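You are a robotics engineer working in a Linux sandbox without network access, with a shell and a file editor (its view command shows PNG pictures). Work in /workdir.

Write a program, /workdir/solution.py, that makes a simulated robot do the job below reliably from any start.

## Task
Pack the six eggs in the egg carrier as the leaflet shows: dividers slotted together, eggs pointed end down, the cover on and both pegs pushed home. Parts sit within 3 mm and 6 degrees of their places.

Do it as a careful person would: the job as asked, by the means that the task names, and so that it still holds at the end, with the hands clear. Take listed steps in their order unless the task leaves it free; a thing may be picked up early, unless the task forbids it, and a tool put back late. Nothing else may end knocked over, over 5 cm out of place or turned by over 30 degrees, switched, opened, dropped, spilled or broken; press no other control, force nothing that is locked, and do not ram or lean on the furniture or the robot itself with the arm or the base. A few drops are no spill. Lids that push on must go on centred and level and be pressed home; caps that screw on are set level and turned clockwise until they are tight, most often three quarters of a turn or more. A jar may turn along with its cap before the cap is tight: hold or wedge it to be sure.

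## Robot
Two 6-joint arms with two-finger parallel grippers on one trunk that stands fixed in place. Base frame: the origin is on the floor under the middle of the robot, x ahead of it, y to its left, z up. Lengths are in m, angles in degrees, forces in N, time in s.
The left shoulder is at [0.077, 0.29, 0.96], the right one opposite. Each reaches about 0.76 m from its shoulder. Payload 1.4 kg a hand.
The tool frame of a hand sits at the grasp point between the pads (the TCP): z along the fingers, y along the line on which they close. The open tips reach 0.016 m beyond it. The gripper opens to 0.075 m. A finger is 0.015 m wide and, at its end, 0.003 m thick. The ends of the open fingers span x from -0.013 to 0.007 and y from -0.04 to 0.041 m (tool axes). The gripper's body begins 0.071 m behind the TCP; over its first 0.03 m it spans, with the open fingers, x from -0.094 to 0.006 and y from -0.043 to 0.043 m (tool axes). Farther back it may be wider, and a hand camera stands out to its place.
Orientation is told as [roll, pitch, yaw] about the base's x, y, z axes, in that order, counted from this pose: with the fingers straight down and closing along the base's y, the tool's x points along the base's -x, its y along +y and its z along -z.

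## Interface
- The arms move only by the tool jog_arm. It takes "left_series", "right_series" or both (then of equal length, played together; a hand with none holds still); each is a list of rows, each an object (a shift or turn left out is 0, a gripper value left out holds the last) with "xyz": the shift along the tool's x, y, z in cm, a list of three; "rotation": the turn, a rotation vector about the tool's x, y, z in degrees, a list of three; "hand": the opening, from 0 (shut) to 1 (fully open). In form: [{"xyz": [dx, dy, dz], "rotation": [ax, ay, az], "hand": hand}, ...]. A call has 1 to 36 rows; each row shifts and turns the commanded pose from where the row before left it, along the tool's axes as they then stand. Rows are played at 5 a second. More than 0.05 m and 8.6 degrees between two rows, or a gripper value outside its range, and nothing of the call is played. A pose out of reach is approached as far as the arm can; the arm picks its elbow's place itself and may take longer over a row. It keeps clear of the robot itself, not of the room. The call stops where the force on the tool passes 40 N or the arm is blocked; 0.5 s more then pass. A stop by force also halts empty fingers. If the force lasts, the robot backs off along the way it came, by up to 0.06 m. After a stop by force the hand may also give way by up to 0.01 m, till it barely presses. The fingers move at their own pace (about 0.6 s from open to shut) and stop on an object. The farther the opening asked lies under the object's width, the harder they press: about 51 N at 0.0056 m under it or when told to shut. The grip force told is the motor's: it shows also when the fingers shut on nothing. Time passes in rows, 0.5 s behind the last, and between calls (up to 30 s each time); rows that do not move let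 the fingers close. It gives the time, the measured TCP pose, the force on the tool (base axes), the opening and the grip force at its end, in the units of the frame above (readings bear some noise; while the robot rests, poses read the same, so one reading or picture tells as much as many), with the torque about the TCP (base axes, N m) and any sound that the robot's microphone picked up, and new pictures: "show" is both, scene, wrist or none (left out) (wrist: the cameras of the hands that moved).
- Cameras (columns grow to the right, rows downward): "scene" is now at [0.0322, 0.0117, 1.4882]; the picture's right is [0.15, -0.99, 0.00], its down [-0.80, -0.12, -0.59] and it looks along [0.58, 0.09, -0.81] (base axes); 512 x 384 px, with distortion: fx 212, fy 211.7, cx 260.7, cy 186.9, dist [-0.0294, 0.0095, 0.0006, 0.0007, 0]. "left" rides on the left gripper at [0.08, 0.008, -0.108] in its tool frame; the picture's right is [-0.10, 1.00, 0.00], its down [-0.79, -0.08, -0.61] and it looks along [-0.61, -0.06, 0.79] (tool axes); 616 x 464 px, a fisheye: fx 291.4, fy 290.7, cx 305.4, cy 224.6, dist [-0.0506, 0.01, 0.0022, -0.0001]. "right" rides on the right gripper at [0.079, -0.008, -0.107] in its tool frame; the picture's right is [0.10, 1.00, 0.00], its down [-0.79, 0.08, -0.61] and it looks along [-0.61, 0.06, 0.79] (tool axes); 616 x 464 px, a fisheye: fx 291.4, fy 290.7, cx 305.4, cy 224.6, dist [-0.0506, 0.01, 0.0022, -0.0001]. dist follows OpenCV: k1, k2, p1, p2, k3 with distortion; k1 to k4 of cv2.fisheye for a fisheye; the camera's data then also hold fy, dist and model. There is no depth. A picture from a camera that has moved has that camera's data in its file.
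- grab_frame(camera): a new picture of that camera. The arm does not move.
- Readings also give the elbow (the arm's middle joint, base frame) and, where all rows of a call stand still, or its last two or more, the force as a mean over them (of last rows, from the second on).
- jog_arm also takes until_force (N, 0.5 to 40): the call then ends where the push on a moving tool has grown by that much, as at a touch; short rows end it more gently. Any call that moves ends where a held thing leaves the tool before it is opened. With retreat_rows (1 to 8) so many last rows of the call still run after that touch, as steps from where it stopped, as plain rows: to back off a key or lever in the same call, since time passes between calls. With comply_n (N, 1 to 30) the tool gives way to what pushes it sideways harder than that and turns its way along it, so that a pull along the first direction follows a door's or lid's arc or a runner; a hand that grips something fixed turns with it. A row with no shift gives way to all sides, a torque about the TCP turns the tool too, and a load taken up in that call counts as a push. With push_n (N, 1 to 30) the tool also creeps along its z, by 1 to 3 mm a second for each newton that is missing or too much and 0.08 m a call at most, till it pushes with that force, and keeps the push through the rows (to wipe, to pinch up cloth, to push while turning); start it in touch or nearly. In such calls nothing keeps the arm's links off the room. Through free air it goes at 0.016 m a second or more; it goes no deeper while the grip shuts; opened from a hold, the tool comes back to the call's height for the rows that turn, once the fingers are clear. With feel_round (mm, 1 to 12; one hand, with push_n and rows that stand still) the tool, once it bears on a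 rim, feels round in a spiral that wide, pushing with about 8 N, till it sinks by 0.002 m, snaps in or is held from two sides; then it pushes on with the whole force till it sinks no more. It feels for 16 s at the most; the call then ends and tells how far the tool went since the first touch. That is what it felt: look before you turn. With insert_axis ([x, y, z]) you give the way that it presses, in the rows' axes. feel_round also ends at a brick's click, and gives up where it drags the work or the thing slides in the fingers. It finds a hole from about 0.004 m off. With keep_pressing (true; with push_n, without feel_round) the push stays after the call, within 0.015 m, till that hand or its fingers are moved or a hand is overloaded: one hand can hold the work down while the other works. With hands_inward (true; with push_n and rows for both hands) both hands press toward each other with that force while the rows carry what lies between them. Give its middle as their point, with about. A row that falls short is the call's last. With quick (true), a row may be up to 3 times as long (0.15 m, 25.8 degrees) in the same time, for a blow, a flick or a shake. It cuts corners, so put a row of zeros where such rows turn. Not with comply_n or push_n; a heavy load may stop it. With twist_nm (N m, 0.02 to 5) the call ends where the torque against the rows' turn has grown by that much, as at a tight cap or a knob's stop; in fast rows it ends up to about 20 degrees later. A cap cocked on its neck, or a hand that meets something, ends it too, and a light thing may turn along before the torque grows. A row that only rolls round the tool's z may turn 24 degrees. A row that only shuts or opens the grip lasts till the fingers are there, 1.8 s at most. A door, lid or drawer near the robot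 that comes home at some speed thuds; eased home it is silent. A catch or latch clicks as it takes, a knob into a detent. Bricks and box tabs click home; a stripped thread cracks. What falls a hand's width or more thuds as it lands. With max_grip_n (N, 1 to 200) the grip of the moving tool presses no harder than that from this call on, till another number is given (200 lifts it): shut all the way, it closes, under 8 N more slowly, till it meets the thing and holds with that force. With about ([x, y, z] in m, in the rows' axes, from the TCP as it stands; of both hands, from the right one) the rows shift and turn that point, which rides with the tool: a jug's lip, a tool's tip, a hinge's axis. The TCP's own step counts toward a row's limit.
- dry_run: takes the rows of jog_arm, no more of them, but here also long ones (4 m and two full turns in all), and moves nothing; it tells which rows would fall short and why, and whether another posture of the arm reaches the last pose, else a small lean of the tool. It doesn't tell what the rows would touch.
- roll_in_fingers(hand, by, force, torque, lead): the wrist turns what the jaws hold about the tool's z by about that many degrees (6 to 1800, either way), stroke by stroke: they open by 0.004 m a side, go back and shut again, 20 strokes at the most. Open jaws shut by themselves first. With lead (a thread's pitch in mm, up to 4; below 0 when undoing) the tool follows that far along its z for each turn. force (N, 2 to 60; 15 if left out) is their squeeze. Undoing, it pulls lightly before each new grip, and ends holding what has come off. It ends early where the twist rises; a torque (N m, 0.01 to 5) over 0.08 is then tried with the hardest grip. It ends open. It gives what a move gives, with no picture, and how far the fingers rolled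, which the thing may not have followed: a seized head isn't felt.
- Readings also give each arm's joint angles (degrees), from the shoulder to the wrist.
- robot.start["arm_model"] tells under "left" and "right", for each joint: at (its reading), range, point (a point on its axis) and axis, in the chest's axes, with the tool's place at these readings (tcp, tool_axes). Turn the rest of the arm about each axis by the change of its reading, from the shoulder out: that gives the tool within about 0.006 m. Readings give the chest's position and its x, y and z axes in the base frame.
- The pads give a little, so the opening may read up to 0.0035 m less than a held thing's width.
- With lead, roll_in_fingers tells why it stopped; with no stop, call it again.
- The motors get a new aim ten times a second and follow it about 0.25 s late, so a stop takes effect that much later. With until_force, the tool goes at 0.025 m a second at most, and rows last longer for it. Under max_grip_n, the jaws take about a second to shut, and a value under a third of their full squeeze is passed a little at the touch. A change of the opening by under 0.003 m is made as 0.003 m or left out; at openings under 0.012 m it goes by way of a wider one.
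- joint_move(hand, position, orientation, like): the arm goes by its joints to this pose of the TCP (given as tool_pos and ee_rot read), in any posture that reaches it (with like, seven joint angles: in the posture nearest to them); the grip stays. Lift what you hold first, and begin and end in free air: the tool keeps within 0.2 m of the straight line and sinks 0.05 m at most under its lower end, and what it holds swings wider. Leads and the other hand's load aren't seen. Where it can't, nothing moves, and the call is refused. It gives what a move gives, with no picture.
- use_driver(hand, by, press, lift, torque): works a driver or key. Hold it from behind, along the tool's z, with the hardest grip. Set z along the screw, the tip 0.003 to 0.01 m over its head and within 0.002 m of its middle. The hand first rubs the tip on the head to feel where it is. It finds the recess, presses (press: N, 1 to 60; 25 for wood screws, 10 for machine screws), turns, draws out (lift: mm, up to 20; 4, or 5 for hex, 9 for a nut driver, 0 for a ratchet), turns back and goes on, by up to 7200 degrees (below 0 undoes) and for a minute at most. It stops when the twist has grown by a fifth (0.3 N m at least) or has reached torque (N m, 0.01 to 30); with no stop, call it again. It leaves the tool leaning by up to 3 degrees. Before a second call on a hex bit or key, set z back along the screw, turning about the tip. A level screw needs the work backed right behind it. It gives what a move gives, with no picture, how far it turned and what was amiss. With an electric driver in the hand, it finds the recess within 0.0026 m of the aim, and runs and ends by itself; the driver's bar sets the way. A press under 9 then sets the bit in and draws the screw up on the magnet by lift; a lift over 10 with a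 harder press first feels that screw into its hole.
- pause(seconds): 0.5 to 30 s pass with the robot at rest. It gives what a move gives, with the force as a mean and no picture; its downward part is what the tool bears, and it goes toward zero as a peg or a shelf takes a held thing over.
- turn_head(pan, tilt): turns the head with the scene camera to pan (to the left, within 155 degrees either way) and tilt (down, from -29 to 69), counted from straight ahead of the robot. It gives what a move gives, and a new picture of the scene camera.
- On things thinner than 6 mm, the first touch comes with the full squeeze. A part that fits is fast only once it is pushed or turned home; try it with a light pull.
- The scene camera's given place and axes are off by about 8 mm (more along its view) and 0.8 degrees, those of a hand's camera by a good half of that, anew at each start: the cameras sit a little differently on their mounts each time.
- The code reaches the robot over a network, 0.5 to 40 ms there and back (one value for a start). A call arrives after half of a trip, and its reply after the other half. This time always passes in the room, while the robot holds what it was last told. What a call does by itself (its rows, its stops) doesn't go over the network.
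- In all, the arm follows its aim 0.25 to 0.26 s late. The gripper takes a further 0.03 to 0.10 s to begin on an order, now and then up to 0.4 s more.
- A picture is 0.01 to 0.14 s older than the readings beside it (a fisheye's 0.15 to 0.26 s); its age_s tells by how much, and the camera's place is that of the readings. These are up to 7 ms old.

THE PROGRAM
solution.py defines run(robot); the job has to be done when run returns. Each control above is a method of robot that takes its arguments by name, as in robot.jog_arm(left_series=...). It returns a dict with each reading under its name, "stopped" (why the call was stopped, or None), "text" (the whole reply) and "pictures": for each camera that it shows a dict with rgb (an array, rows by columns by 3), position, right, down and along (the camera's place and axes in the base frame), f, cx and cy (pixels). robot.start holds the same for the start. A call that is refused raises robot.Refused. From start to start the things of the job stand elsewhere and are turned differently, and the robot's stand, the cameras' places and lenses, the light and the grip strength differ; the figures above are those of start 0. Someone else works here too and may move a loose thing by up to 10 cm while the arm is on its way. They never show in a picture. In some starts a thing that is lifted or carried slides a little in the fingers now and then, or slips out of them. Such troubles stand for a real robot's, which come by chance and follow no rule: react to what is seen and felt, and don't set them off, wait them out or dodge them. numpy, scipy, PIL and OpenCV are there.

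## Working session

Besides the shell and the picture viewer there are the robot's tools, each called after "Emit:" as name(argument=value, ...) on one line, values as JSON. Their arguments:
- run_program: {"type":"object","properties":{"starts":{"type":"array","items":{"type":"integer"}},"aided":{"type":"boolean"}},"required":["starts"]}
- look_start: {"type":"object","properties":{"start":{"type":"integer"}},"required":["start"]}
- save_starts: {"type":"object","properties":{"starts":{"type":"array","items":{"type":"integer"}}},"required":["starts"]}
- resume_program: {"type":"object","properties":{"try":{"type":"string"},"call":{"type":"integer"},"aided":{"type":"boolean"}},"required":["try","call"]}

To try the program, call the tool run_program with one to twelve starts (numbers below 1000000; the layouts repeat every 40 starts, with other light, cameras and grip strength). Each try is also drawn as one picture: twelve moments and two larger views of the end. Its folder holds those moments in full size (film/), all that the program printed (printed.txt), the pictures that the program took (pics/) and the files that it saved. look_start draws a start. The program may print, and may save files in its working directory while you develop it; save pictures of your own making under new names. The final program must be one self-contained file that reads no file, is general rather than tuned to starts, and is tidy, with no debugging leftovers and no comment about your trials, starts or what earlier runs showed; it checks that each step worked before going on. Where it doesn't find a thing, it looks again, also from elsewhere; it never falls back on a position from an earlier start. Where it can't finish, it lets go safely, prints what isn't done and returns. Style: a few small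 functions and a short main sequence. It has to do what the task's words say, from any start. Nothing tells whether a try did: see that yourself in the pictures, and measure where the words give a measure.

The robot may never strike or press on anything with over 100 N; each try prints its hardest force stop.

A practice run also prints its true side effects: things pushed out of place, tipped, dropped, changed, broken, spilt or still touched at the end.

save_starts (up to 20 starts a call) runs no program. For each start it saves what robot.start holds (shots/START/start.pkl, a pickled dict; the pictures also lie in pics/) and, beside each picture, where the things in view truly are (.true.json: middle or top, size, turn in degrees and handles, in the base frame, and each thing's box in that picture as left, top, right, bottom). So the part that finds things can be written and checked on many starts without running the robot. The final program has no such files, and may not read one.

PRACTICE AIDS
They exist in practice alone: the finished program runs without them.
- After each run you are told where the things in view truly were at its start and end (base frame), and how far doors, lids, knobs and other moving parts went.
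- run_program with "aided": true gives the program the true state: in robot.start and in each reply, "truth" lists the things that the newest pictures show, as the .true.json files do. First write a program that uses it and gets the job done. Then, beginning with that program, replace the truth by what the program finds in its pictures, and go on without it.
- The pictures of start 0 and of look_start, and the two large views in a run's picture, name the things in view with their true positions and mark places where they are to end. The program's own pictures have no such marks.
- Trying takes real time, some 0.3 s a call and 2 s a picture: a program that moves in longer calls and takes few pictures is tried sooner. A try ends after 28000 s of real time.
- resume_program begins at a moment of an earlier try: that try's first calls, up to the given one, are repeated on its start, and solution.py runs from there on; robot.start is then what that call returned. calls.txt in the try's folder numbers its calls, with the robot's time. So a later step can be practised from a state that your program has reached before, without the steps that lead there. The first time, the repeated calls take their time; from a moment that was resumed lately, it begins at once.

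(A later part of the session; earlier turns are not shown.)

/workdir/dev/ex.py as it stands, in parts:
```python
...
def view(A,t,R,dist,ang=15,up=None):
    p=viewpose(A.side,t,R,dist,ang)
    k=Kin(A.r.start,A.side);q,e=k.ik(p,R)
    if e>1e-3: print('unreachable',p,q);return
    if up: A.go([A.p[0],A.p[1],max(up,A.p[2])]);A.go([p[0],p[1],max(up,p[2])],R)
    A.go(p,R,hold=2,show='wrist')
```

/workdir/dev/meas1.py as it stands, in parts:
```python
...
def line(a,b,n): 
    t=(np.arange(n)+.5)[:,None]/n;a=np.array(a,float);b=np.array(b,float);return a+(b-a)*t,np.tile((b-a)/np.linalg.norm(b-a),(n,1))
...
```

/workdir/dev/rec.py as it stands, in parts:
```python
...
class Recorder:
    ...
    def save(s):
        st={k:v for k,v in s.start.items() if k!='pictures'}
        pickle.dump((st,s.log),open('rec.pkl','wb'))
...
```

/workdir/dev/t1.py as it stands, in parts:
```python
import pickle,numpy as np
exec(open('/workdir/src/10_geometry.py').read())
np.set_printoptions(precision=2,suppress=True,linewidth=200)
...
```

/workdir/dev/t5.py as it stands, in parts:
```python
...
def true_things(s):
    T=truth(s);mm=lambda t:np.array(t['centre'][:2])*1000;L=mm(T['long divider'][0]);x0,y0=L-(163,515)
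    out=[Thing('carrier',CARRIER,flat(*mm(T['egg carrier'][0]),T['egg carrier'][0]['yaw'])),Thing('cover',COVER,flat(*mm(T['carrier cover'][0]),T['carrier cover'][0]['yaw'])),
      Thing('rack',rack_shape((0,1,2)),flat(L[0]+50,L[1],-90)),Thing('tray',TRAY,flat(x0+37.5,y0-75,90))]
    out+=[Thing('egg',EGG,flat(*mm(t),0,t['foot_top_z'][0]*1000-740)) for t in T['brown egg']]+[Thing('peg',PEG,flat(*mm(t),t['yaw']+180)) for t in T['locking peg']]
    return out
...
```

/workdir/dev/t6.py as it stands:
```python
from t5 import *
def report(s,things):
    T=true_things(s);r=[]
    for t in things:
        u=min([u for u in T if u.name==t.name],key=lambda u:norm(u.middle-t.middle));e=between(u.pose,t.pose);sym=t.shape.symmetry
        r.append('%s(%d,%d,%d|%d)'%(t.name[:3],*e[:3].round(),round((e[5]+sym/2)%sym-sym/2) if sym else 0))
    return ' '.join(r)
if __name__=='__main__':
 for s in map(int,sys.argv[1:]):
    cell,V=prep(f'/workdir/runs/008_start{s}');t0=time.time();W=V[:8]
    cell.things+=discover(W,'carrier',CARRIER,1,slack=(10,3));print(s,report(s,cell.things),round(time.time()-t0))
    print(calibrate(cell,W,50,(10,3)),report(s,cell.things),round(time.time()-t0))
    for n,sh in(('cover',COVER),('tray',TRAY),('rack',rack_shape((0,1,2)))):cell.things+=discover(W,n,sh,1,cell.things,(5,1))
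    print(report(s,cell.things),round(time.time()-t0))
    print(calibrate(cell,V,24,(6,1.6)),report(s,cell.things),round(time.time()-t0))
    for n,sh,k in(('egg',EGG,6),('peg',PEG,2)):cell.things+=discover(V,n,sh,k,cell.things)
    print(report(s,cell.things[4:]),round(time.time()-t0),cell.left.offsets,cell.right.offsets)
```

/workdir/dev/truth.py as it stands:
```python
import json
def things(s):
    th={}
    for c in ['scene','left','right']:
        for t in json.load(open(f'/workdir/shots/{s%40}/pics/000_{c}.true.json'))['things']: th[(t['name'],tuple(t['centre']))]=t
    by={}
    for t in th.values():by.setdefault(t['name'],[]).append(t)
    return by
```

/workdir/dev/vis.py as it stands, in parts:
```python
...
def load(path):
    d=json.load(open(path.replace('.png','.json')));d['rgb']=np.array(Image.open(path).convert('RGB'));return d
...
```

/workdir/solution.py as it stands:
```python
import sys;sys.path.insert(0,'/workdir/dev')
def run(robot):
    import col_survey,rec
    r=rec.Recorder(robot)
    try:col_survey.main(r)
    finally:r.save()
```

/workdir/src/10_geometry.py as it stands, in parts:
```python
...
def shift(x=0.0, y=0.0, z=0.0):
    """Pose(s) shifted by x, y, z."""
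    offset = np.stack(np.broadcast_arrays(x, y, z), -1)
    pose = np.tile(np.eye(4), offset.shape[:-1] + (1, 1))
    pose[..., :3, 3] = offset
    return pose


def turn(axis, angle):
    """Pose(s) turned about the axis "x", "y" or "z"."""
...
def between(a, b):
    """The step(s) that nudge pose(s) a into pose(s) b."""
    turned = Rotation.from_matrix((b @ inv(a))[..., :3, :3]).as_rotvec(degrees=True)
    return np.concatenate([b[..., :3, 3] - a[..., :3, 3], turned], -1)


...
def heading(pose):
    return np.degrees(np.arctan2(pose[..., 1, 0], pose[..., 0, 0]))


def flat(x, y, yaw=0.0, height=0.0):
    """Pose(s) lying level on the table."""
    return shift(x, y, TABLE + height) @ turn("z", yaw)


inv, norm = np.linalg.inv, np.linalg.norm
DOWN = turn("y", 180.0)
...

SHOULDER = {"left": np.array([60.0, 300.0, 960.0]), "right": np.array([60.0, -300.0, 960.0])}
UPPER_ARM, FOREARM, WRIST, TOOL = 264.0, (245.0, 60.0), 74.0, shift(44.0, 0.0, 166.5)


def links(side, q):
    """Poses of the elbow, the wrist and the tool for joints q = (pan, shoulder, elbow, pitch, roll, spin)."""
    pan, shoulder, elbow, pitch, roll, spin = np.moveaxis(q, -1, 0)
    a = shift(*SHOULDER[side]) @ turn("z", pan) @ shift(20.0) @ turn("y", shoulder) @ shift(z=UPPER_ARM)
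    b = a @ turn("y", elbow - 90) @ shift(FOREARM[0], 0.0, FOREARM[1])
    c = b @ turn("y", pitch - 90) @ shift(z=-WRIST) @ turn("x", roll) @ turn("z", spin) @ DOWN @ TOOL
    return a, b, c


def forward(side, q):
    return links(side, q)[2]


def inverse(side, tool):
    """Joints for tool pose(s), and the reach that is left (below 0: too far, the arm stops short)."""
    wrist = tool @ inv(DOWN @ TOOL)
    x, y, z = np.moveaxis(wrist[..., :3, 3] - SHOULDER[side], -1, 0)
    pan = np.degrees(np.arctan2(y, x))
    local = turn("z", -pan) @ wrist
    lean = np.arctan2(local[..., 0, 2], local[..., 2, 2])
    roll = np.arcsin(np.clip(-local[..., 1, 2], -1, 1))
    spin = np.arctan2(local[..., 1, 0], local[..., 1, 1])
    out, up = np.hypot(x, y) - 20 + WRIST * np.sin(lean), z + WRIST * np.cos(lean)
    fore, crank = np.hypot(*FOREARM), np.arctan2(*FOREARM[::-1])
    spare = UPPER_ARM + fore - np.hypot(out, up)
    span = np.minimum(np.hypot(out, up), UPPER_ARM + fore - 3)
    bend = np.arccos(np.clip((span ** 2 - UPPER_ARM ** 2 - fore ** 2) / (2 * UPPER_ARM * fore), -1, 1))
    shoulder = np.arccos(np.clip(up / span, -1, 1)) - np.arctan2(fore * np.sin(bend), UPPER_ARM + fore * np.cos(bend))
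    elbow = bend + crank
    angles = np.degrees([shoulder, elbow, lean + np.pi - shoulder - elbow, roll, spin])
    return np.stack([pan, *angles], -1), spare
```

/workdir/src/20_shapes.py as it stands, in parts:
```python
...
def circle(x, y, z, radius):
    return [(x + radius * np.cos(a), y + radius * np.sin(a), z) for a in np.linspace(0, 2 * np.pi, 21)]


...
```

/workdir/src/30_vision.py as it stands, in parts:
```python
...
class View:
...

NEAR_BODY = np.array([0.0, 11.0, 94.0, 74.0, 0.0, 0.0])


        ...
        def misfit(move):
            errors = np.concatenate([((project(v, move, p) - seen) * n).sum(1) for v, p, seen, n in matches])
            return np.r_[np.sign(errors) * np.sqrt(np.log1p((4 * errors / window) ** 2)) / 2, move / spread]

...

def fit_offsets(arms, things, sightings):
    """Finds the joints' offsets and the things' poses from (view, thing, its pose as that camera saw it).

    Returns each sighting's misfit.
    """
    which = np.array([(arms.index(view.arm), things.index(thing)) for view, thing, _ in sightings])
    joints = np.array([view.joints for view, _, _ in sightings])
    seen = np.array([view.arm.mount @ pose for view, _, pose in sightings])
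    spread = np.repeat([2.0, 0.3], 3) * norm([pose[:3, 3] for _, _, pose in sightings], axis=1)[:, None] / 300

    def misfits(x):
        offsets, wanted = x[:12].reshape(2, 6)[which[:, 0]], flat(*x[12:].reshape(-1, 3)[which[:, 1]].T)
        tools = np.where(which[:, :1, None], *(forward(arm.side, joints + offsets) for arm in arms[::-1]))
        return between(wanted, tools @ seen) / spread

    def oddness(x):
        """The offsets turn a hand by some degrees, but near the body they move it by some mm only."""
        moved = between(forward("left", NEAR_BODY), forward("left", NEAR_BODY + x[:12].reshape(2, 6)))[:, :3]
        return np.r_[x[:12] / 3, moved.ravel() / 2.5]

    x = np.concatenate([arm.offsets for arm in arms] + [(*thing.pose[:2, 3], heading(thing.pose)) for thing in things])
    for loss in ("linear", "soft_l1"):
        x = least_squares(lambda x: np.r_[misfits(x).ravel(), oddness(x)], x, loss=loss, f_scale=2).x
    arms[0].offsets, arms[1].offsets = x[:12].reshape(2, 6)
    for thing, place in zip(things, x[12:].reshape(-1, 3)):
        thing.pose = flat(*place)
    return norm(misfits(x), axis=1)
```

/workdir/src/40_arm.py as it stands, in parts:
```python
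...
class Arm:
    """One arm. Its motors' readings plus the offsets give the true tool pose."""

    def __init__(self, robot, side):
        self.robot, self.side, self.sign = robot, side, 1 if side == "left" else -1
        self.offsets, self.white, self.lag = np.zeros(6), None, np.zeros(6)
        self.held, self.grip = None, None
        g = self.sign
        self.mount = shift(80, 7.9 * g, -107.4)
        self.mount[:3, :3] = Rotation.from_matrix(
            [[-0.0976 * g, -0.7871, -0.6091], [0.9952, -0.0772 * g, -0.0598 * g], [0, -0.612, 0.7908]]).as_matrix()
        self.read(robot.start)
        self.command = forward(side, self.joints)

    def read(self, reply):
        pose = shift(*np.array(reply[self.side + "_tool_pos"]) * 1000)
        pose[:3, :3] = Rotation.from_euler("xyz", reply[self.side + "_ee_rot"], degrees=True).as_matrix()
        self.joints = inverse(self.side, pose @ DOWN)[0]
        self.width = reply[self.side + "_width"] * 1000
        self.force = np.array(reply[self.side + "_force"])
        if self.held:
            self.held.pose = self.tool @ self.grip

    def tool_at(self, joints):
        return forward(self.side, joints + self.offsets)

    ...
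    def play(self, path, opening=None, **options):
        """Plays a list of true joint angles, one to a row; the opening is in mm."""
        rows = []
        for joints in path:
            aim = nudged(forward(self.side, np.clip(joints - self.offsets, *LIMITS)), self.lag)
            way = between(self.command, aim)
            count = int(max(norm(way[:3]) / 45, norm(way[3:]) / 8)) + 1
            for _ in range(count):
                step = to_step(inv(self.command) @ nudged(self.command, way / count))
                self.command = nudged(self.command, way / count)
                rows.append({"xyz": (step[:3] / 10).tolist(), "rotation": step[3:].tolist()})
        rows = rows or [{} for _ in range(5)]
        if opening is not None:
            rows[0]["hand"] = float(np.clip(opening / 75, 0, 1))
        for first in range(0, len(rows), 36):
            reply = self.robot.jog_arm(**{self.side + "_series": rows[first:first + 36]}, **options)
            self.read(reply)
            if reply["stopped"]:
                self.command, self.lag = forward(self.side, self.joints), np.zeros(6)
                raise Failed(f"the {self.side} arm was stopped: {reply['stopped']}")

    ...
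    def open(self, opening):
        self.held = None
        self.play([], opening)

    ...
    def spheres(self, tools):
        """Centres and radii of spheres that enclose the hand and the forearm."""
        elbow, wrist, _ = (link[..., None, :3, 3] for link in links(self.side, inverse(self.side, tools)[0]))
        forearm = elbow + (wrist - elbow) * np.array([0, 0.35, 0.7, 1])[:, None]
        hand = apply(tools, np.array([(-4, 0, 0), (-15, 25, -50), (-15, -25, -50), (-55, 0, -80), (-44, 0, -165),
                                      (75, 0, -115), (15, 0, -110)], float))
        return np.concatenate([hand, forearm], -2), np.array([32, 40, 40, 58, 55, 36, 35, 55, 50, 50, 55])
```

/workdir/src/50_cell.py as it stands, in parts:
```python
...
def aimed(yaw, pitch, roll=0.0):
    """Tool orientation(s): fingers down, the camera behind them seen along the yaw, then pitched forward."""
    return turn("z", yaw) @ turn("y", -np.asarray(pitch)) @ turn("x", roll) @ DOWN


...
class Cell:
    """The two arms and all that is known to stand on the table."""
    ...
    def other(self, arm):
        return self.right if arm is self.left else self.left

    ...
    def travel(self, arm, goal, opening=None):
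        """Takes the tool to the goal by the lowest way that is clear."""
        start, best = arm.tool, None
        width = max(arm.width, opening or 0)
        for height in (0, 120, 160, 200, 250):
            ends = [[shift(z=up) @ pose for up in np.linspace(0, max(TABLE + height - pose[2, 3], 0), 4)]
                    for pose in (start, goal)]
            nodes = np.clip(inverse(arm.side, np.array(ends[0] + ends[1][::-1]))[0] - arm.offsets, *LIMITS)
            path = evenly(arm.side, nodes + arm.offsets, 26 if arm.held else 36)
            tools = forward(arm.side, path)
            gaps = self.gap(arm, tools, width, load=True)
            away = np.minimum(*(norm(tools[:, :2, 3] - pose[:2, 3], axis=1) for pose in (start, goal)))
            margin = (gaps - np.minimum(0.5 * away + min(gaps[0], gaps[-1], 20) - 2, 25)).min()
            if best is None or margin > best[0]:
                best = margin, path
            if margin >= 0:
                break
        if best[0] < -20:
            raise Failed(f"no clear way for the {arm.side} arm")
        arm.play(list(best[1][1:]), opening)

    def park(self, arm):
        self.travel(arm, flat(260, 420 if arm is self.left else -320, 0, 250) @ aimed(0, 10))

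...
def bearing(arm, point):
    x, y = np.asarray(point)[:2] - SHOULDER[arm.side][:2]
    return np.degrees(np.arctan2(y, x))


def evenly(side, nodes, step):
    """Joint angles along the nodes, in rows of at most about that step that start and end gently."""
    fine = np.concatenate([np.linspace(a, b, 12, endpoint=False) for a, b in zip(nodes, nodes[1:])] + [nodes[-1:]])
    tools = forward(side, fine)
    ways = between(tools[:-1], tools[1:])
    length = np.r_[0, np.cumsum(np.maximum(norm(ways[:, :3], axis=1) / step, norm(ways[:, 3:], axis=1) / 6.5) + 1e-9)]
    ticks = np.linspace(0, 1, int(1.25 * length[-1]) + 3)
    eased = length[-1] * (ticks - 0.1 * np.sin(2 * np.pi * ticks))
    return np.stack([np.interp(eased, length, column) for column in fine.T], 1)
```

```bash
cd /workdir && python3 - <<'E'
import re
p='src/10_geometry.py';s=open(p).read()
s=s.replace('SHOULDER = {"left": np.array([60.0, 300.0, 960.0]), "right": np.array([60.0, -300.0, 960.0])}\n','')
s=s.replace('def links(side, q)','def links(root, q)').replace('shift(*SHOULDER[side]) @ turn("z", pan)','shift(*root) @ turn("z", pan)').replace('def forward(side, q):\n    return links(side, q)[2]','def forward(root, q):\n    return links(root, q)[2]')
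s=s.replace('def inverse(side, tool)','def inverse(root, tool)').replace('- SHOULDER[side]','- root')
open(p,'w').write(s)
p='src/40_arm.py';s=open(p).read()
s=s.replace('''    """One arm. Its motors' readings plus the offsets give the true tool pose."""''','''    """One arm. Its motors' readings plus the offsets, counted from its root, give the true tool pose."""''')
s=s.replace('''        self.offsets, self.white, self.lag = np.zeros(6), None, np.zeros(6)
''','''        self.root = self.nominal = np.array([60.0, 300.0 * self.sign, 960.0])
        self.offsets, self.white, self.lag = np.zeros(6), None, np.zeros(6)
''')
s=s.replace('self.command = forward(side, self.joints)','self.command = forward(self.nominal, self.joints)').replace('inverse(self.side, pose @ DOWN)','inverse(self.nominal, pose @ DOWN)')
s=s.replace('forward(self.side, joints + self.offsets)','forward(self.root, joints + self.offsets)').replace('forward(self.side, np.clip(','forward(self.nominal, np.clip(').replace('forward(self.side, self.joints), np.zeros(6)','forward(self.nominal, self.joints), np.zeros(6)')
s=s.replace('inverse(self.side,','inverse(self.root,').replace('links(self.side,','links(self.root,')
open(p,'w').write(s)
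p='src/50_cell.py';s=open(p).read()
s=s.replace('inverse(arm.side,','inverse(arm.root,').replace('evenly(arm.side,','evenly(arm.root,').replace('forward(arm.side,','forward(arm.root,').replace('SHOULDER[arm.side]','arm.root').replace('def evenly(side,','def evenly(root,').replace('forward(side, fine)','forward(root, fine)')
open(p,'w').write(s)
p='src/30_vision.py';s=open(p).read()
old=s[s.index('def fit_offsets('):]
new='''def fit_offsets(arms, things, sightings):
    """Finds the arms' offsets and roots and the things' poses from (view, thing, its pose as that camera saw it).

    Returns each sighting's misfit.
    """
    hand, part = np.array([(arms.index(view.arm), things.index(thing)) for view, thing, _ in sightings]).T
    joints, nominal = np.array([view.joints for view, _, _ in sightings]), np.array([arm.nominal for arm in arms])
    seen = np.array([view.arm.mount @ pose for view, _, pose in sightings])
    spread = np.repeat([1.3, 0.3], 3) * norm([pose[:3, 3] for _, _, pose in sightings], axis=1)[:, None] / 300

    def unpack(x):
        """A root is shifted so that the tool is read about right when it is near the body."""
        offsets = x[:12].reshape(2, 6)
        moved = between(forward(np.zeros(3), NEAR_BODY), forward(np.zeros(3), NEAR_BODY + offsets))[:, :3]
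        return offsets, nominal - moved + x[12:18].reshape(2, 3), flat(*x[18:].reshape(-1, 3).T)

    def misfits(x):
        offsets, roots, poses = unpack(x)
        return between(poses[part], forward(roots[hand].T, joints + offsets[hand]) @ seen) / spread

    x = np.concatenate([np.zeros(18)] + [(*thing.pose[:2, 3], heading(thing.pose)) for thing in things])
    for loss in ("linear", "soft_l1"):
        x = least_squares(lambda x: np.r_[misfits(x).ravel(), x[:18] / OFFSET_SPREAD], x, loss=loss, f_scale=2).x
    offsets, roots, poses = unpack(x)
    for i, arm in enumerate(arms):
        arm.offsets, arm.root = offsets[i], roots[i]
    for thing, pose in zip(things, poses):
        thing.pose = pose
    return norm(misfits(x), axis=1)
'''
s=s.replace(old,new).replace('NEAR_BODY = np.array([0.0, 11.0, 94.0, 74.0, 0.0, 0.0])','NEAR_BODY = np.array([0.0, 11.0, 94.0, 74.0, 0.0, 0.0])\nOFFSET_SPREAD = np.array([0.7, 0.7, 1.2, 2.5, 2.0, 2.5] * 2 + [2.5] * 6)')
open(p,'w').write(s)
E
grep -n "SHOULDER\|\.side" src/*.py | head -20; cd dev && sed -i 's/,cell.left.offsets,cell.right.offsets)/,cell.left.offsets,cell.right.offsets,cell.left.root-cell.left.nominal,cell.right.root-cell.right.nominal)/' t6.py && (python3 t6.py 0 14 16 > /tmp/a.txt & python3 t6.py 21 34 38; wait; cat /tmp/a.txt)
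```

```text
src/40_arm.py:19:        self.robot, self.side, self.sign = robot, side, 1 if side == "left" else -1
src/40_arm.py:31:        pose = shift(*np.array(reply[self.side + "_tool_pos"]) * 1000)
src/40_arm.py:32:        pose[:3, :3] = Rotation.from_euler("xyz", reply[self.side + "_ee_rot"], degrees=True).as_matrix()
src/40_arm.py:34:        self.width = reply[self.side + "_width"] * 1000
src/40_arm.py:35:        self.force = np.array(reply[self.side + "_force"])
src/40_arm.py:61:            reply = self.robot.jog_arm(**{self.side + "_series": rows[first:first + 36]}, **options)
src/40_arm.py:65:                raise Failed(f"the {self.side} arm was stopped: {reply['stopped']}")
src/50_cell.py:38:        return View(arm, self.robot.grab_frame(camera=arm.side)["pictures"][arm.side], self.other(arm))
src/50_cell.py:85:            raise Failed(f"no clear way for the {arm.side} arm")
src/50_cell.py:99:            raise Failed(f"the {arm.side} camera cannot be aimed there")
src/60_survey.py:18:    for x, y, height, yaw, pitch, opening in LOOKOUTS[arm.side]:
21 car(10,20,21|-1) 1
True car(3,-1,0|0) 3
car(3,-1,0|0) cov(1,1,-2|0) tra(1,-5,4|1) rac(2,0,-1|0) 9
True car(2,-2,0|0) cov(2,1,0|0) tra(2,-6,0|1) rac(7,2,0|0) 12
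egg(1,-6,-2|0) egg(6,-4,0|0) egg(4,-3,-3|0) egg(4,-1,-5|0) egg(4,-5,-3|0) egg(7,-6,-5|0) peg(4,-3,0|1) peg(2,-5,0|1) 13 [ 0.22 -0.3  -0.93 -3.86 -1.1  -2.07] [ 0.81 -0.42  0.67  3.09 -1.49  0.14] [-19.17   3.69   1.58] [14.76 -2.57  0.89]
34 car(-9,20,1|1) 1
True car(1,-1,0|-1) 3
car(1,-1,0|-1) cov(1,0,-2|0) tra(2,-3,0|0) rac(3,0,-2|0) 8
True car(2,0,0|-1) cov(3,3,0|-1) tra(2,-2,0|0) rac(5,3,0|0) 11
egg(3,-3,-1|0) egg(3,0,-6|0) egg(2,-4,-2|0) egg(4,0,-3|0) egg(3,-2,-5|0) egg(5,-2,-7|0) peg(1,-3,0|1) peg(4,-3,-1|-1) 12 [ 0.53 -0.37  0.48  2.77 -0.01  3.3 ] [ 0.58 -0.71  0.42  1.16 -2.54 -1.56] [14.96  2.08  3.22] [5.48 1.42 0.03]
38 car(22,17,12|1) 1
True car(2,-1,0|0) 3
car(2,-1,0|0) cov(2,2,1|0) tra(1,-1,-5|0) rac(2,0,0|0) 9
True car(1,1,0|0) cov(2,4,0|0) tra(2,-1,0|0) rac(1,1,0|0) 15
egg(3,-2,-1|0) egg(3,-2,-3|0) egg(1,-1,-3|0) egg(0,0,-4|0) egg(3,0,-6|0) egg(4,-2,-4|0) peg(4,-3,-2|-1) peg(4,-4,-1|0) 17 [ 0.15  0.25 -0.08  4.88 -0.71 -1.19] [-0.52  1.41 -0.95 -2.65  0.22 -1.15] [19.54  2.38 -1.1 ] [-15.16  -0.73   6.13]
0 car(13,4,3|-4) 1
True car(2,1,0|0) 3
car(2,1,0|0) cov(-1,6,2|0) tra(4,1,-2|0) rac(3,2,-2|0) 10
True car(2,2,0|0) cov(1,5,0|0) tra(1,-4,0|1) rac(5,5,0|0) 17
egg(5,0,-6|0) egg(4,-2,-4|0) egg(8,-5,-5|0) egg(4,-5,-3|0) egg(2,-4,-5|0) egg(8,-9,-6|0) peg(2,-5,-2|-1) peg(6,3,-2|0) 19 [0.05 0.54 0.15 0.57 0.31 0.22] [-0.11  0.6   0.47 -1.58 -0.44  4.94] [2.85 1.98 6.65] [-4.75  2.63  7.89]
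14 car(1,2,-1|-1) 1
True car(2,-1,0|0) 3
car(2,-1,0|0) cov(0,2,3|0) tra(0,-10,-1|1) rac(1,1,3|0) 12
True car(1,1,0|0) cov(-1,5,0|0) tra(3,-2,0|0) rac(0,2,0|0) 19
egg(-1,-5,-4|0) egg(3,-2,-5|0) egg(-1,-5,-3|0) egg(1,-1,-3|0) egg(2,-5,-3|0) egg(4,-2,-5|0) peg(-3,-7,-1|0) peg(0,0,0|0) 20 [-0.32 -0.03  0.76  0.41  1.86 -1.51] [ 0.    0.87  0.35 -1.33 -0.92  0.41] [ 4.61 -2.63  5.03] [-3.85  0.62  6.26]
16 car(-13,-7,-14|-1) 1
True car(2,0,0|0) 3
car(2,0,0|0) cov(0,4,1|0) tra(2,1,-1|0) rac(2,1,1|0) 10
True car(2,2,0|0) cov(1,4,0|0) tra(2,1,0|0) rac(1,1,0|0) 16
egg(2,-1,-4|0) egg(5,-6,-5|0) egg(2,3,-5|0) egg(2,1,-3|0) egg(3,-1,-4|0) egg(3,1,-4|0) peg(4,-3,-1|-1) peg(2,-2,-2|-1) 18 [ 0.2  -0.01 -0.14 -1.56 -0.56  1.13] [-0.03  1.23 -0.53  0.88 -0.78 -0.89] [-6.99  3.62  2.26] [ 0.93 -0.39  5.29]
```

```bash
cd /workdir
cat > dev/col_hyst.py <<'E'
from lib import *
def main(robot):
    cell=Cell(robot);out=[]
    for arm,goal in((cell.left,flat(340,80,0,170)@aimed(-90,0)),(cell.right,flat(380,30,0,170)@aimed(30,20))):
        cell.park(cell.other(arm));cell.travel(arm,goal);q=inverse(arm.root,goal)[0]
        seq=list(np.r_[0:1.5:.125,1.5:-1.5:-.125,-1.5:1.5:.25,1.5:-1.5:-.5,-1.5:0.1:.5])
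        for a in seq:
            c=q+a*np.array([1,-1,1,1,1,1]);arm.play([c]);out.append((arm.sign,0,*(c-q),*(arm.joints-q)))
        rng=np.random.default_rng(0)
        for k in range(10):
            c=q+rng.normal(size=6)*1.0
            arm.play([c+np.array([1,-1,1,-1,1,1])*a*(-1)**(i//2) for i,a in enumerate(np.linspace(1.2,0,16))]);out.append((arm.sign,1,*(c-q),*(arm.joints-q)))
    np.save('h.npy',out)
E
sed -i 's/col_survey/col_hyst/g' solution.py
```

```text
(no output)
```

Emit:
run_program(starts=[3,9], aided=true)

```text
start 3: the program ran to its end; ended at 175 s after 140 calls; force stops 0; side effects: none; picture: runs/009_start3/film.png
truly, at the start (base frame, m): egg carrier middle [0.399, -0.029, 0.791], turned -21.0 degrees; long divider middle [0.46, 0.29, 0.76], turned -90.0 degrees; short divider middle [0.51, 0.29, 0.76], turned -90.0 degrees; short divider middle [0.56, 0.29, 0.76], turned -90.0 degrees; brown egg middle [0.297, -0.225, 0.774], turned -90.0 degrees; brown egg middle [0.372, -0.225, 0.774], turned -90.0 degrees; brown egg middle [0.297, -0.3, 0.774], turned -90.0 degrees; brown egg middle [0.372, -0.3, 0.774], turned -90.0 degrees; brown egg middle [0.297, -0.375, 0.774], turned -90.0 degrees; brown egg middle [0.372, -0.375, 0.774], turned -90.0 degrees; carrier cover middle [0.315, 0.404, 0.768], turned -104.0 degrees; locking peg middle [0.587, -0.15, 0.75], turned 50.0 degrees; locking peg middle [0.448, -0.393, 0.75], turned -95.0 degrees
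truly, at the end (base frame, m): egg carrier middle [0.399, -0.029, 0.791], turned -21.0 degrees; long divider middle [0.46, 0.29, 0.76], turned -90.0 degrees; short divider middle [0.51, 0.29, 0.76], turned -90.0 degrees; short divider middle [0.56, 0.29, 0.76], turned -90.0 degrees; brown egg middle [0.297, -0.225, 0.774], turned -90.0 degrees; brown egg middle [0.372, -0.225, 0.774], turned -90.0 degrees; brown egg middle [0.297, -0.3, 0.774], turned -90.0 degrees; brown egg middle [0.372, -0.3, 0.774], turned -90.0 degrees; brown egg middle [0.372, -0.375, 0.774], turned -90.0 degrees; carrier cover middle [0.315, 0.404, 0.768], turned -104.0 degrees; locking peg middle [0.587, -0.15, 0.75], turned 50.0 degrees; locking peg middle [0.448, -0.393, 0.75], turned -95.0 degrees; leaflet middle [0.772, -0.101, 0.873], turned -94.0 degrees

start 9: the program ran to its end; ended at 173 s after 140 calls; force stops 0; side effects: none; picture: runs/009_start9/film.png
truly, at the start (base frame, m): egg carrier middle [0.463, 0.078, 0.791], turned 52.0 degrees; long divider middle [0.51, 0.34, 0.76], turned -90.0 degrees; short divider middle [0.56, 0.34, 0.76], turned -90.0 degrees; short divider middle [0.61, 0.34, 0.76], turned -90.0 degrees; brown egg middle [0.347, -0.175, 0.774], turned -90.0 degrees; brown egg middle [0.422, -0.175, 0.774], turned -90.0 degrees; brown egg middle [0.347, -0.25, 0.774], turned -90.0 degrees; brown egg middle [0.422, -0.25, 0.774], turned -90.0 degrees; brown egg middle [0.347, -0.325, 0.774], turned -90.0 degrees; brown egg middle [0.422, -0.325, 0.774], turned -90.0 degrees; carrier cover middle [0.372, 0.383, 0.768], turned 78.0 degrees; locking peg middle [0.539, -0.238, 0.75], turned -120.0 degrees; locking peg middle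 [0.561, -0.342, 0.75], turned 150.0 degrees
truly, at the end (base frame, m): egg carrier middle [0.463, 0.078, 0.791], turned 52.0 degrees; long divider middle [0.51, 0.34, 0.76], turned -90.0 degrees; short divider middle [0.56, 0.34, 0.76], turned -90.0 degrees; short divider middle [0.61, 0.34, 0.76], turned -90.0 degrees; brown egg middle [0.347, -0.175, 0.774], turned -90.0 degrees; brown egg middle [0.422, -0.175, 0.774], turned -90.0 degrees; brown egg middle [0.347, -0.25, 0.774], turned -90.0 degrees; brown egg middle [0.422, -0.25, 0.774], turned -90.0 degrees; brown egg middle [0.347, -0.325, 0.774], turned -90.0 degrees; brown egg middle [0.422, -0.325, 0.774], turned -90.0 degrees; carrier cover middle [0.372, 0.383, 0.768], turned 78.0 degrees; locking peg middle [0.539, -0.238, 0.75], turned -120.0 degrees; locking peg middle [0.561, -0.342, 0.75], turned 150.0 degrees; leaflet middle [0.825, 0.011, 0.873], turned -86.0 degrees
```

```bash
cd /workdir/dev && python3 - <<'E'
import numpy as np,cv2
np.set_printoptions(precision=2,suppress=True,linewidth=200)
W=np.full((4*290,6*290,3),255,np.uint8)
for a,s in enumerate((3,9)):
  H=np.load(f'../runs/009_start{s}/h.npy')
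  for b,g in enumerate((1,-1)):
    h=H[(H[:,0]==g)&(H[:,1]==0)];d=H[(H[:,0]==g)&(H[:,1]==1)]
    print(s,g,'dither mean',(d[:,8:]-d[:,2:8]).mean(0),'sd',(d[:,8:]-d[:,2:8]).std(0))
    for j in range(6):
        o=np.array([j*290+145,(2*a+b)*290+145]);P=(o+np.c_[h[:,2+j],-h[:,8+j]]*70).astype(np.int32)
        cv2.line(W,tuple((o+(-140,140)).tolist()),tuple((o+(140,-140)).tolist()),(200,200,200));cv2.polylines(W,[P],False,(200,0,0),1,cv2.LINE_AA)
        for p in P:cv2.circle(W,tuple(p.tolist()),2,(0,0,0),-1)
        for p in (o+np.c_[d[:,2+j],-d[:,8+j]]*70).astype(int):cv2.circle(W,tuple(p.tolist()),3,(0,0,255),-1)
cv2.imwrite('../pics/m.png',W)
E
```

```text
3 1 dither mean [ 0.01 -0.12  0.2  -0.1  -0.02 -0.02] sd [0.07 0.07 0.13 0.12 0.06 0.1 ]
3 -1 dither mean [ 0.02  0.24 -0.24  0.12  0.06 -0.06] sd [0.08 0.16 0.15 0.1  0.07 0.05]
9 1 dither mean [ 0.04 -0.04  0.19 -0.11  0.05  0.02] sd [0.1  0.13 0.23 0.14 0.09 0.12]
9 -1 dither mean [ 0.07  0.3  -0.21  0.05  0.03 -0.05] sd [0.07 0.16 0.27 0.18 0.1  0.07]
```

View /workdir/pics/m.png

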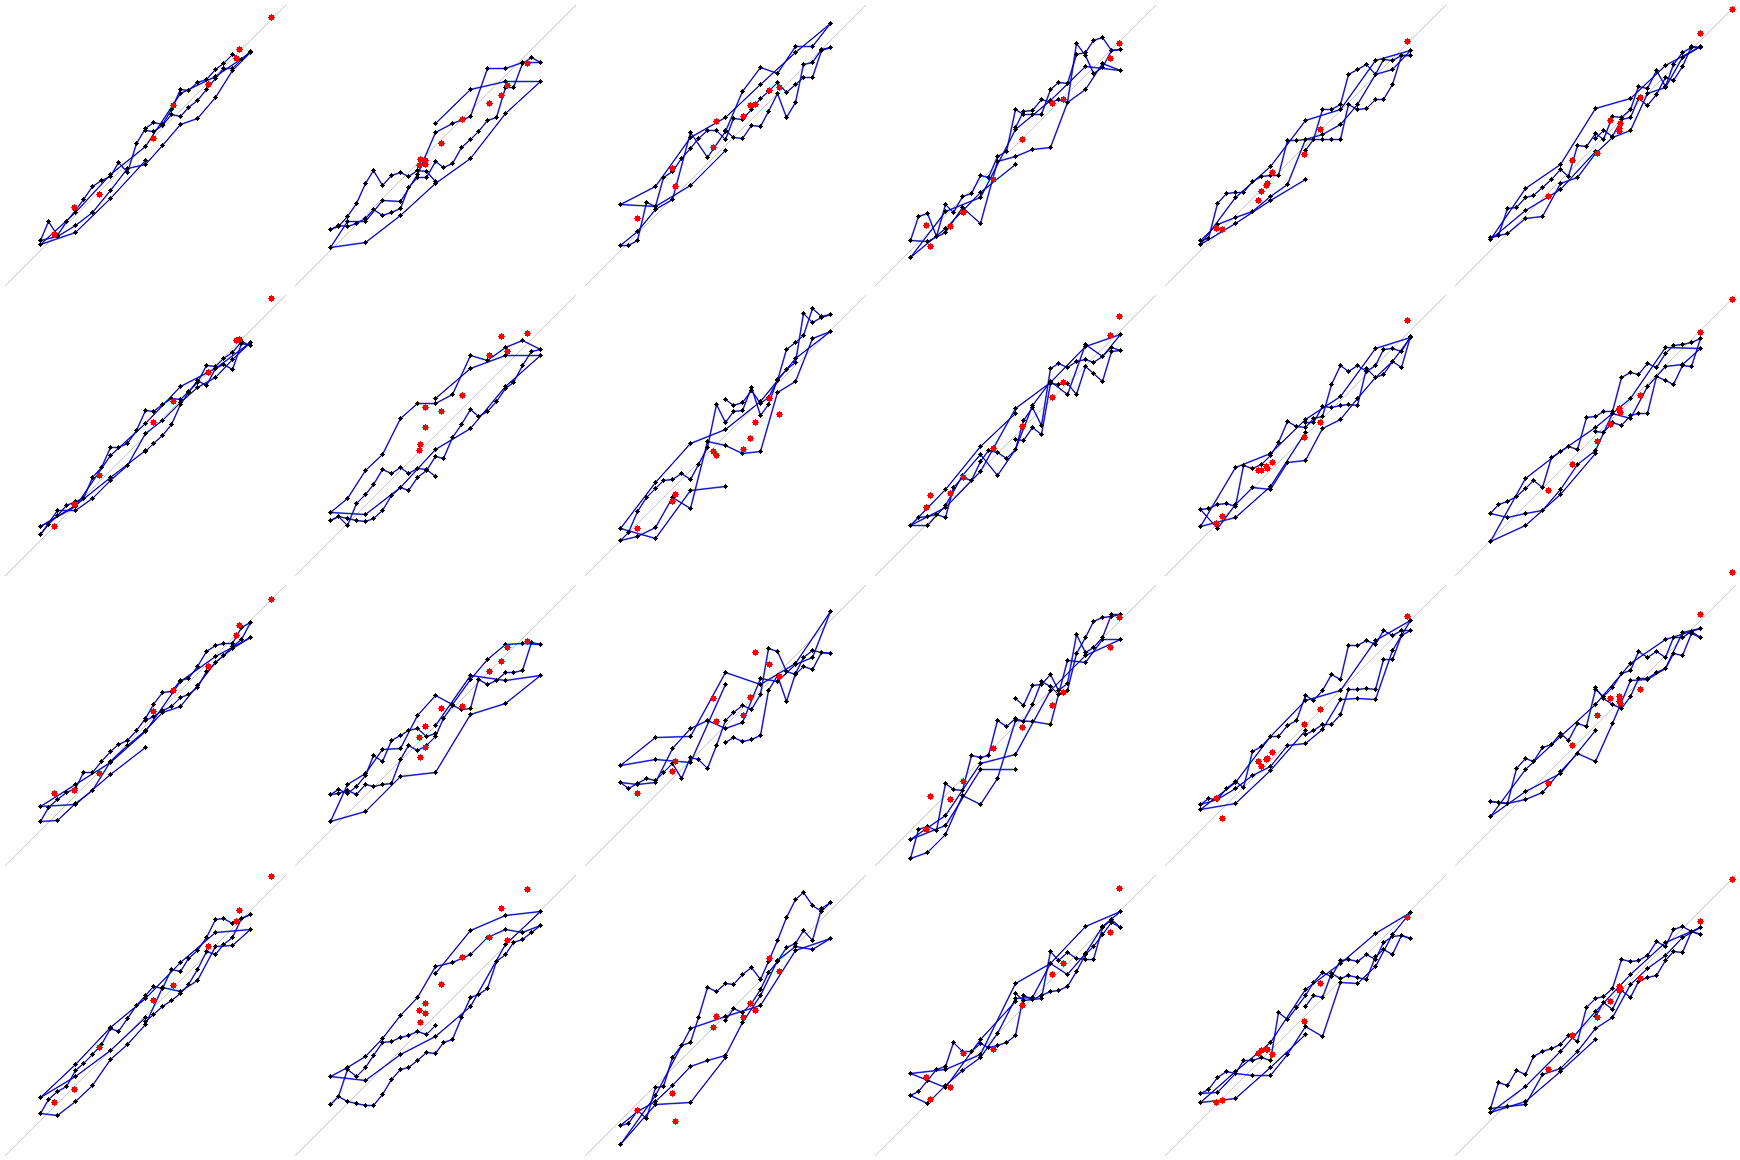

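```bash
cd /workdir/dev && python3 - <<'E'
from lib import *
st,log=pickle.load(open('../runs/009_start3/rec.pkl','rb'))
print([k for k in log[5][2] if k.startswith('left')])
root=np.array([60,300,960.])
for n,k,d in log[2:30]:
    pose=shift(*np.array(d['left_tool_pos'])*1000);pose[:3,:3]=Rotation.from_euler('xyz',d['left_ee_rot'],degrees=True).as_matrix()
    print(pose[:3,3],np.array(d['left_ee_rot']),np.array(d['left_joint angles']),inverse(root,pose@DOWN)[0],np.array(d['left_elbow'])*1000)
E
```

```text
['left_tool_pos', 'left_ee_rot', 'left_force', 'left_ft_torque', 'left_width', 'left_grip_force', 'left_joint angles', 'left_elbow', "left joints allow a turn about the tool's z of"]
[339.4  82.  912.4] [  0.   -0.1 -89.7] [ 43.1  25.7   0.   88.3  65.9  89.9 -46.6] [-43.1   25.75  88.25  65.94  -0.07 -46.6 ] [ 158.   207.9 1198. ]
[339.1  82.6 912.1] [ -0.1   0.2 -89.6] [ 43.1  25.9   0.   88.2  66.1  90.  -46.5] [-43.13  25.9   88.15  66.16   0.08 -46.47] [ 159.1  207.  1197.1]
[339.5  83.  912.1] [ -0.1   0.2 -89.6] [ 43.   25.9   0.   88.2  66.1  90.  -46.5] [-43.04  25.9   88.14  66.17   0.08 -46.56] [ 159.   207.9 1197.9]
[338.8  84.9 911.9] [ -0.3   0.4 -89.2] [ 42.9  25.9   0.   88.3  66.4  90.1 -46.3] [-42.87  25.83  88.33  66.33   0.08 -46.32] [ 158.9  207.9 1196.8]
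[338.8  84.6 911.6] [ -0.3   0.4 -89.2] [ 42.9  25.9   0.   88.3  66.3  90.1 -46.3] [-42.91  25.89  88.32  66.29   0.08 -46.29] [ 158.9  207.9 1196.8]
[339.2  87.1 911.4] [ -0.1   0.9 -88.8] [ 42.7  25.9   0.   88.5  66.3  90.5 -46.1] [-42.78  25.84  88.53  66.33   0.58 -46.02] [ 159.1  208.1 1198. ]
[338.8  88.1 911.2] [ -0.2   0.9 -88.8] [ 42.7  25.8   0.   88.7  66.3  90.5 -46.1] [-42.68  25.7   88.78  66.29   0.51 -46.12] [ 158.9  209.  1198.1]
[337.8  90.2 911.8] [ -0.7   1.4 -88.5] [ 42.5  25.8   0.   88.6  67.   90.5 -46. ] [-42.52  25.91  88.43  67.13   0.52 -45.96] [ 158.9  209.  1198.1]
[338.3  91.4 912. ] [ -0.5   1.4 -88.1] [ 42.4  25.7   0.   88.8  66.9  90.7 -45.7] [-42.36  25.72  88.66  66.95   0.65 -45.72] [ 158.9  209.  1198.1]
[337.8  93.  911.5] [ -0.5   1.4 -88. ] [ 42.2  25.5   0.   89.2  66.7  90.7 -45.8] [-42.23  25.44  89.19  66.71   0.65 -45.76] [ 159.1  209.9 1198. ]
[337.8  93.7 912.6] [ -0.3   1.5 -87.8] [ 42.2  25.3   0.   89.2  66.8  90.8 -45.5] [-42.22  25.25  89.23  66.79   0.86 -45.56] [ 158.1  211.  1199. ]
[337.5  96.4 913.1] [ -0.2   2.  -87.4] [ 42.1  25.2   0.   89.4  67.   91.3 -45.3] [-42.1   25.11  89.42  67.02   1.28 -45.28] [ 158.1  211.  1199. ]
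[337.8  97.1 913.3] [ -0.2   2.  -87.3] [ 42.   25.1   0.   89.4  67.   91.3 -45.3] [-41.98  25.06  89.44  67.05   1.28 -45.3 ] [ 158.1  212.  1199. ]
[337.6  96.4 913.1] [ -0.2   2.  -87.4] [ 42.1  25.2   0.   89.4  67.   91.3 -45.3] [-42.09  25.13  89.39  67.03   1.28 -45.29] [ 158.   210.9 1199. ]
[338.6  95.8 914.7] [ -0.1   1.8 -87.4] [ 42.   25.1   0.   89.   67.2  91.2 -45.4] [-42.02  25.11  89.01  67.22   1.21 -45.36] [ 157.9  212.2 1199. ]
[338.4  95.1 914.4] [ -0.1   1.8 -87.7] [ 42.1  25.2   0.   89.1  67.1  91.2 -45.6] [-42.15  25.15  89.01  67.17   1.21 -45.53] [ 158.  211. 1199.]
[338.8  93.4 914.2] [ -0.1   1.5 -88.1] [ 42.3  25.2   0.   89.   66.9  91.  -45.8] [-42.24  25.22  88.9   67.     1.01 -45.85] [ 158.  211. 1199.]
[338.8  92.7 913.9] [  0.    1.6 -88. ] [ 42.4  25.3   0.   88.9  66.9  91.1 -45.7] [-42.37  25.35  88.8   66.97   1.14 -45.61] [ 158.  211. 1199.]
[339.5  91.6 913.6] [  0.2   1.3 -88.3] [ 42.4  25.3   0.   89.   66.5  91.  -45.9] [-42.42  25.26  88.94  66.56   1.07 -45.88] [ 158.  211. 1199.]
[339.3  90.5 913.8] [  0.2   1.2 -88.4] [ 42.6  25.3   0.   88.9  66.5  91.1 -45.9] [-42.54  25.3   88.81  66.58   1.   -45.86] [ 157.9  209.9 1198.9]
[339.4  89.1 913.5] [  0.    0.8 -88.7] [ 42.5  25.3   0.   88.9  66.3  90.6 -46.2] [-42.52  25.36  88.71  66.47   0.58 -46.17] [ 157.9  209.9 1198.9]
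[339.8  86.2 912.1] [  0.1   0.6 -89.1] [ 42.8  25.7   0.   88.6  66.1  90.5 -46.3] [-42.81  25.67  88.56  66.12   0.5  -46.29] [ 159.   208.8 1197.9]
[339.4  84.7 911.8] [  0.1   0.6 -89.3] [ 43.   25.8   0.   88.5  66.   90.5 -46.2] [-43.03  25.82  88.41  66.11   0.5  -46.27] [ 159.   208.2 1198. ]
[338.9  84.  911.5] [ -0.2   0.3 -89.6] [ 43.   25.8   0.   88.5  66.   90.1 -46.6] [-42.99  25.81  88.43  66.11   0.08 -46.6 ] [ 159.   208.2 1198. ]
[339.2  82.9 911.4] [ -0.2   0.3 -89.6] [ 43.1  26.    0.   88.3  66.1  90.1 -46.5] [-43.08  26.03  88.13  66.19   0.08 -46.51] [ 159.   207.2 1196.8]
[340.   80.5 911.1] [  0.2  -0.1 -90. ] [ 43.3  25.9   0.   88.3  65.5  90.  -46.7] [-43.29  25.95  88.25  65.59   0.06 -46.71] [ 159.   207.2 1196.8]
[338.5  78.3 910.7] [  0.2  -0.1 -90.4] [ 43.7  26.    0.   88.3  65.4  90.1 -46.7] [-43.71  26.01  88.25  65.52   0.06 -46.69] [ 157.9  206.  1197. ]
[339.6  76.8 909.4] [  0.   -0.6 -90.7] [ 43.6  26.3   0.   88.1  65.3  89.5 -47.1] [-43.57  26.24  88.14  65.22  -0.44 -47.13] [ 158.9  205.9 1196.9]
```

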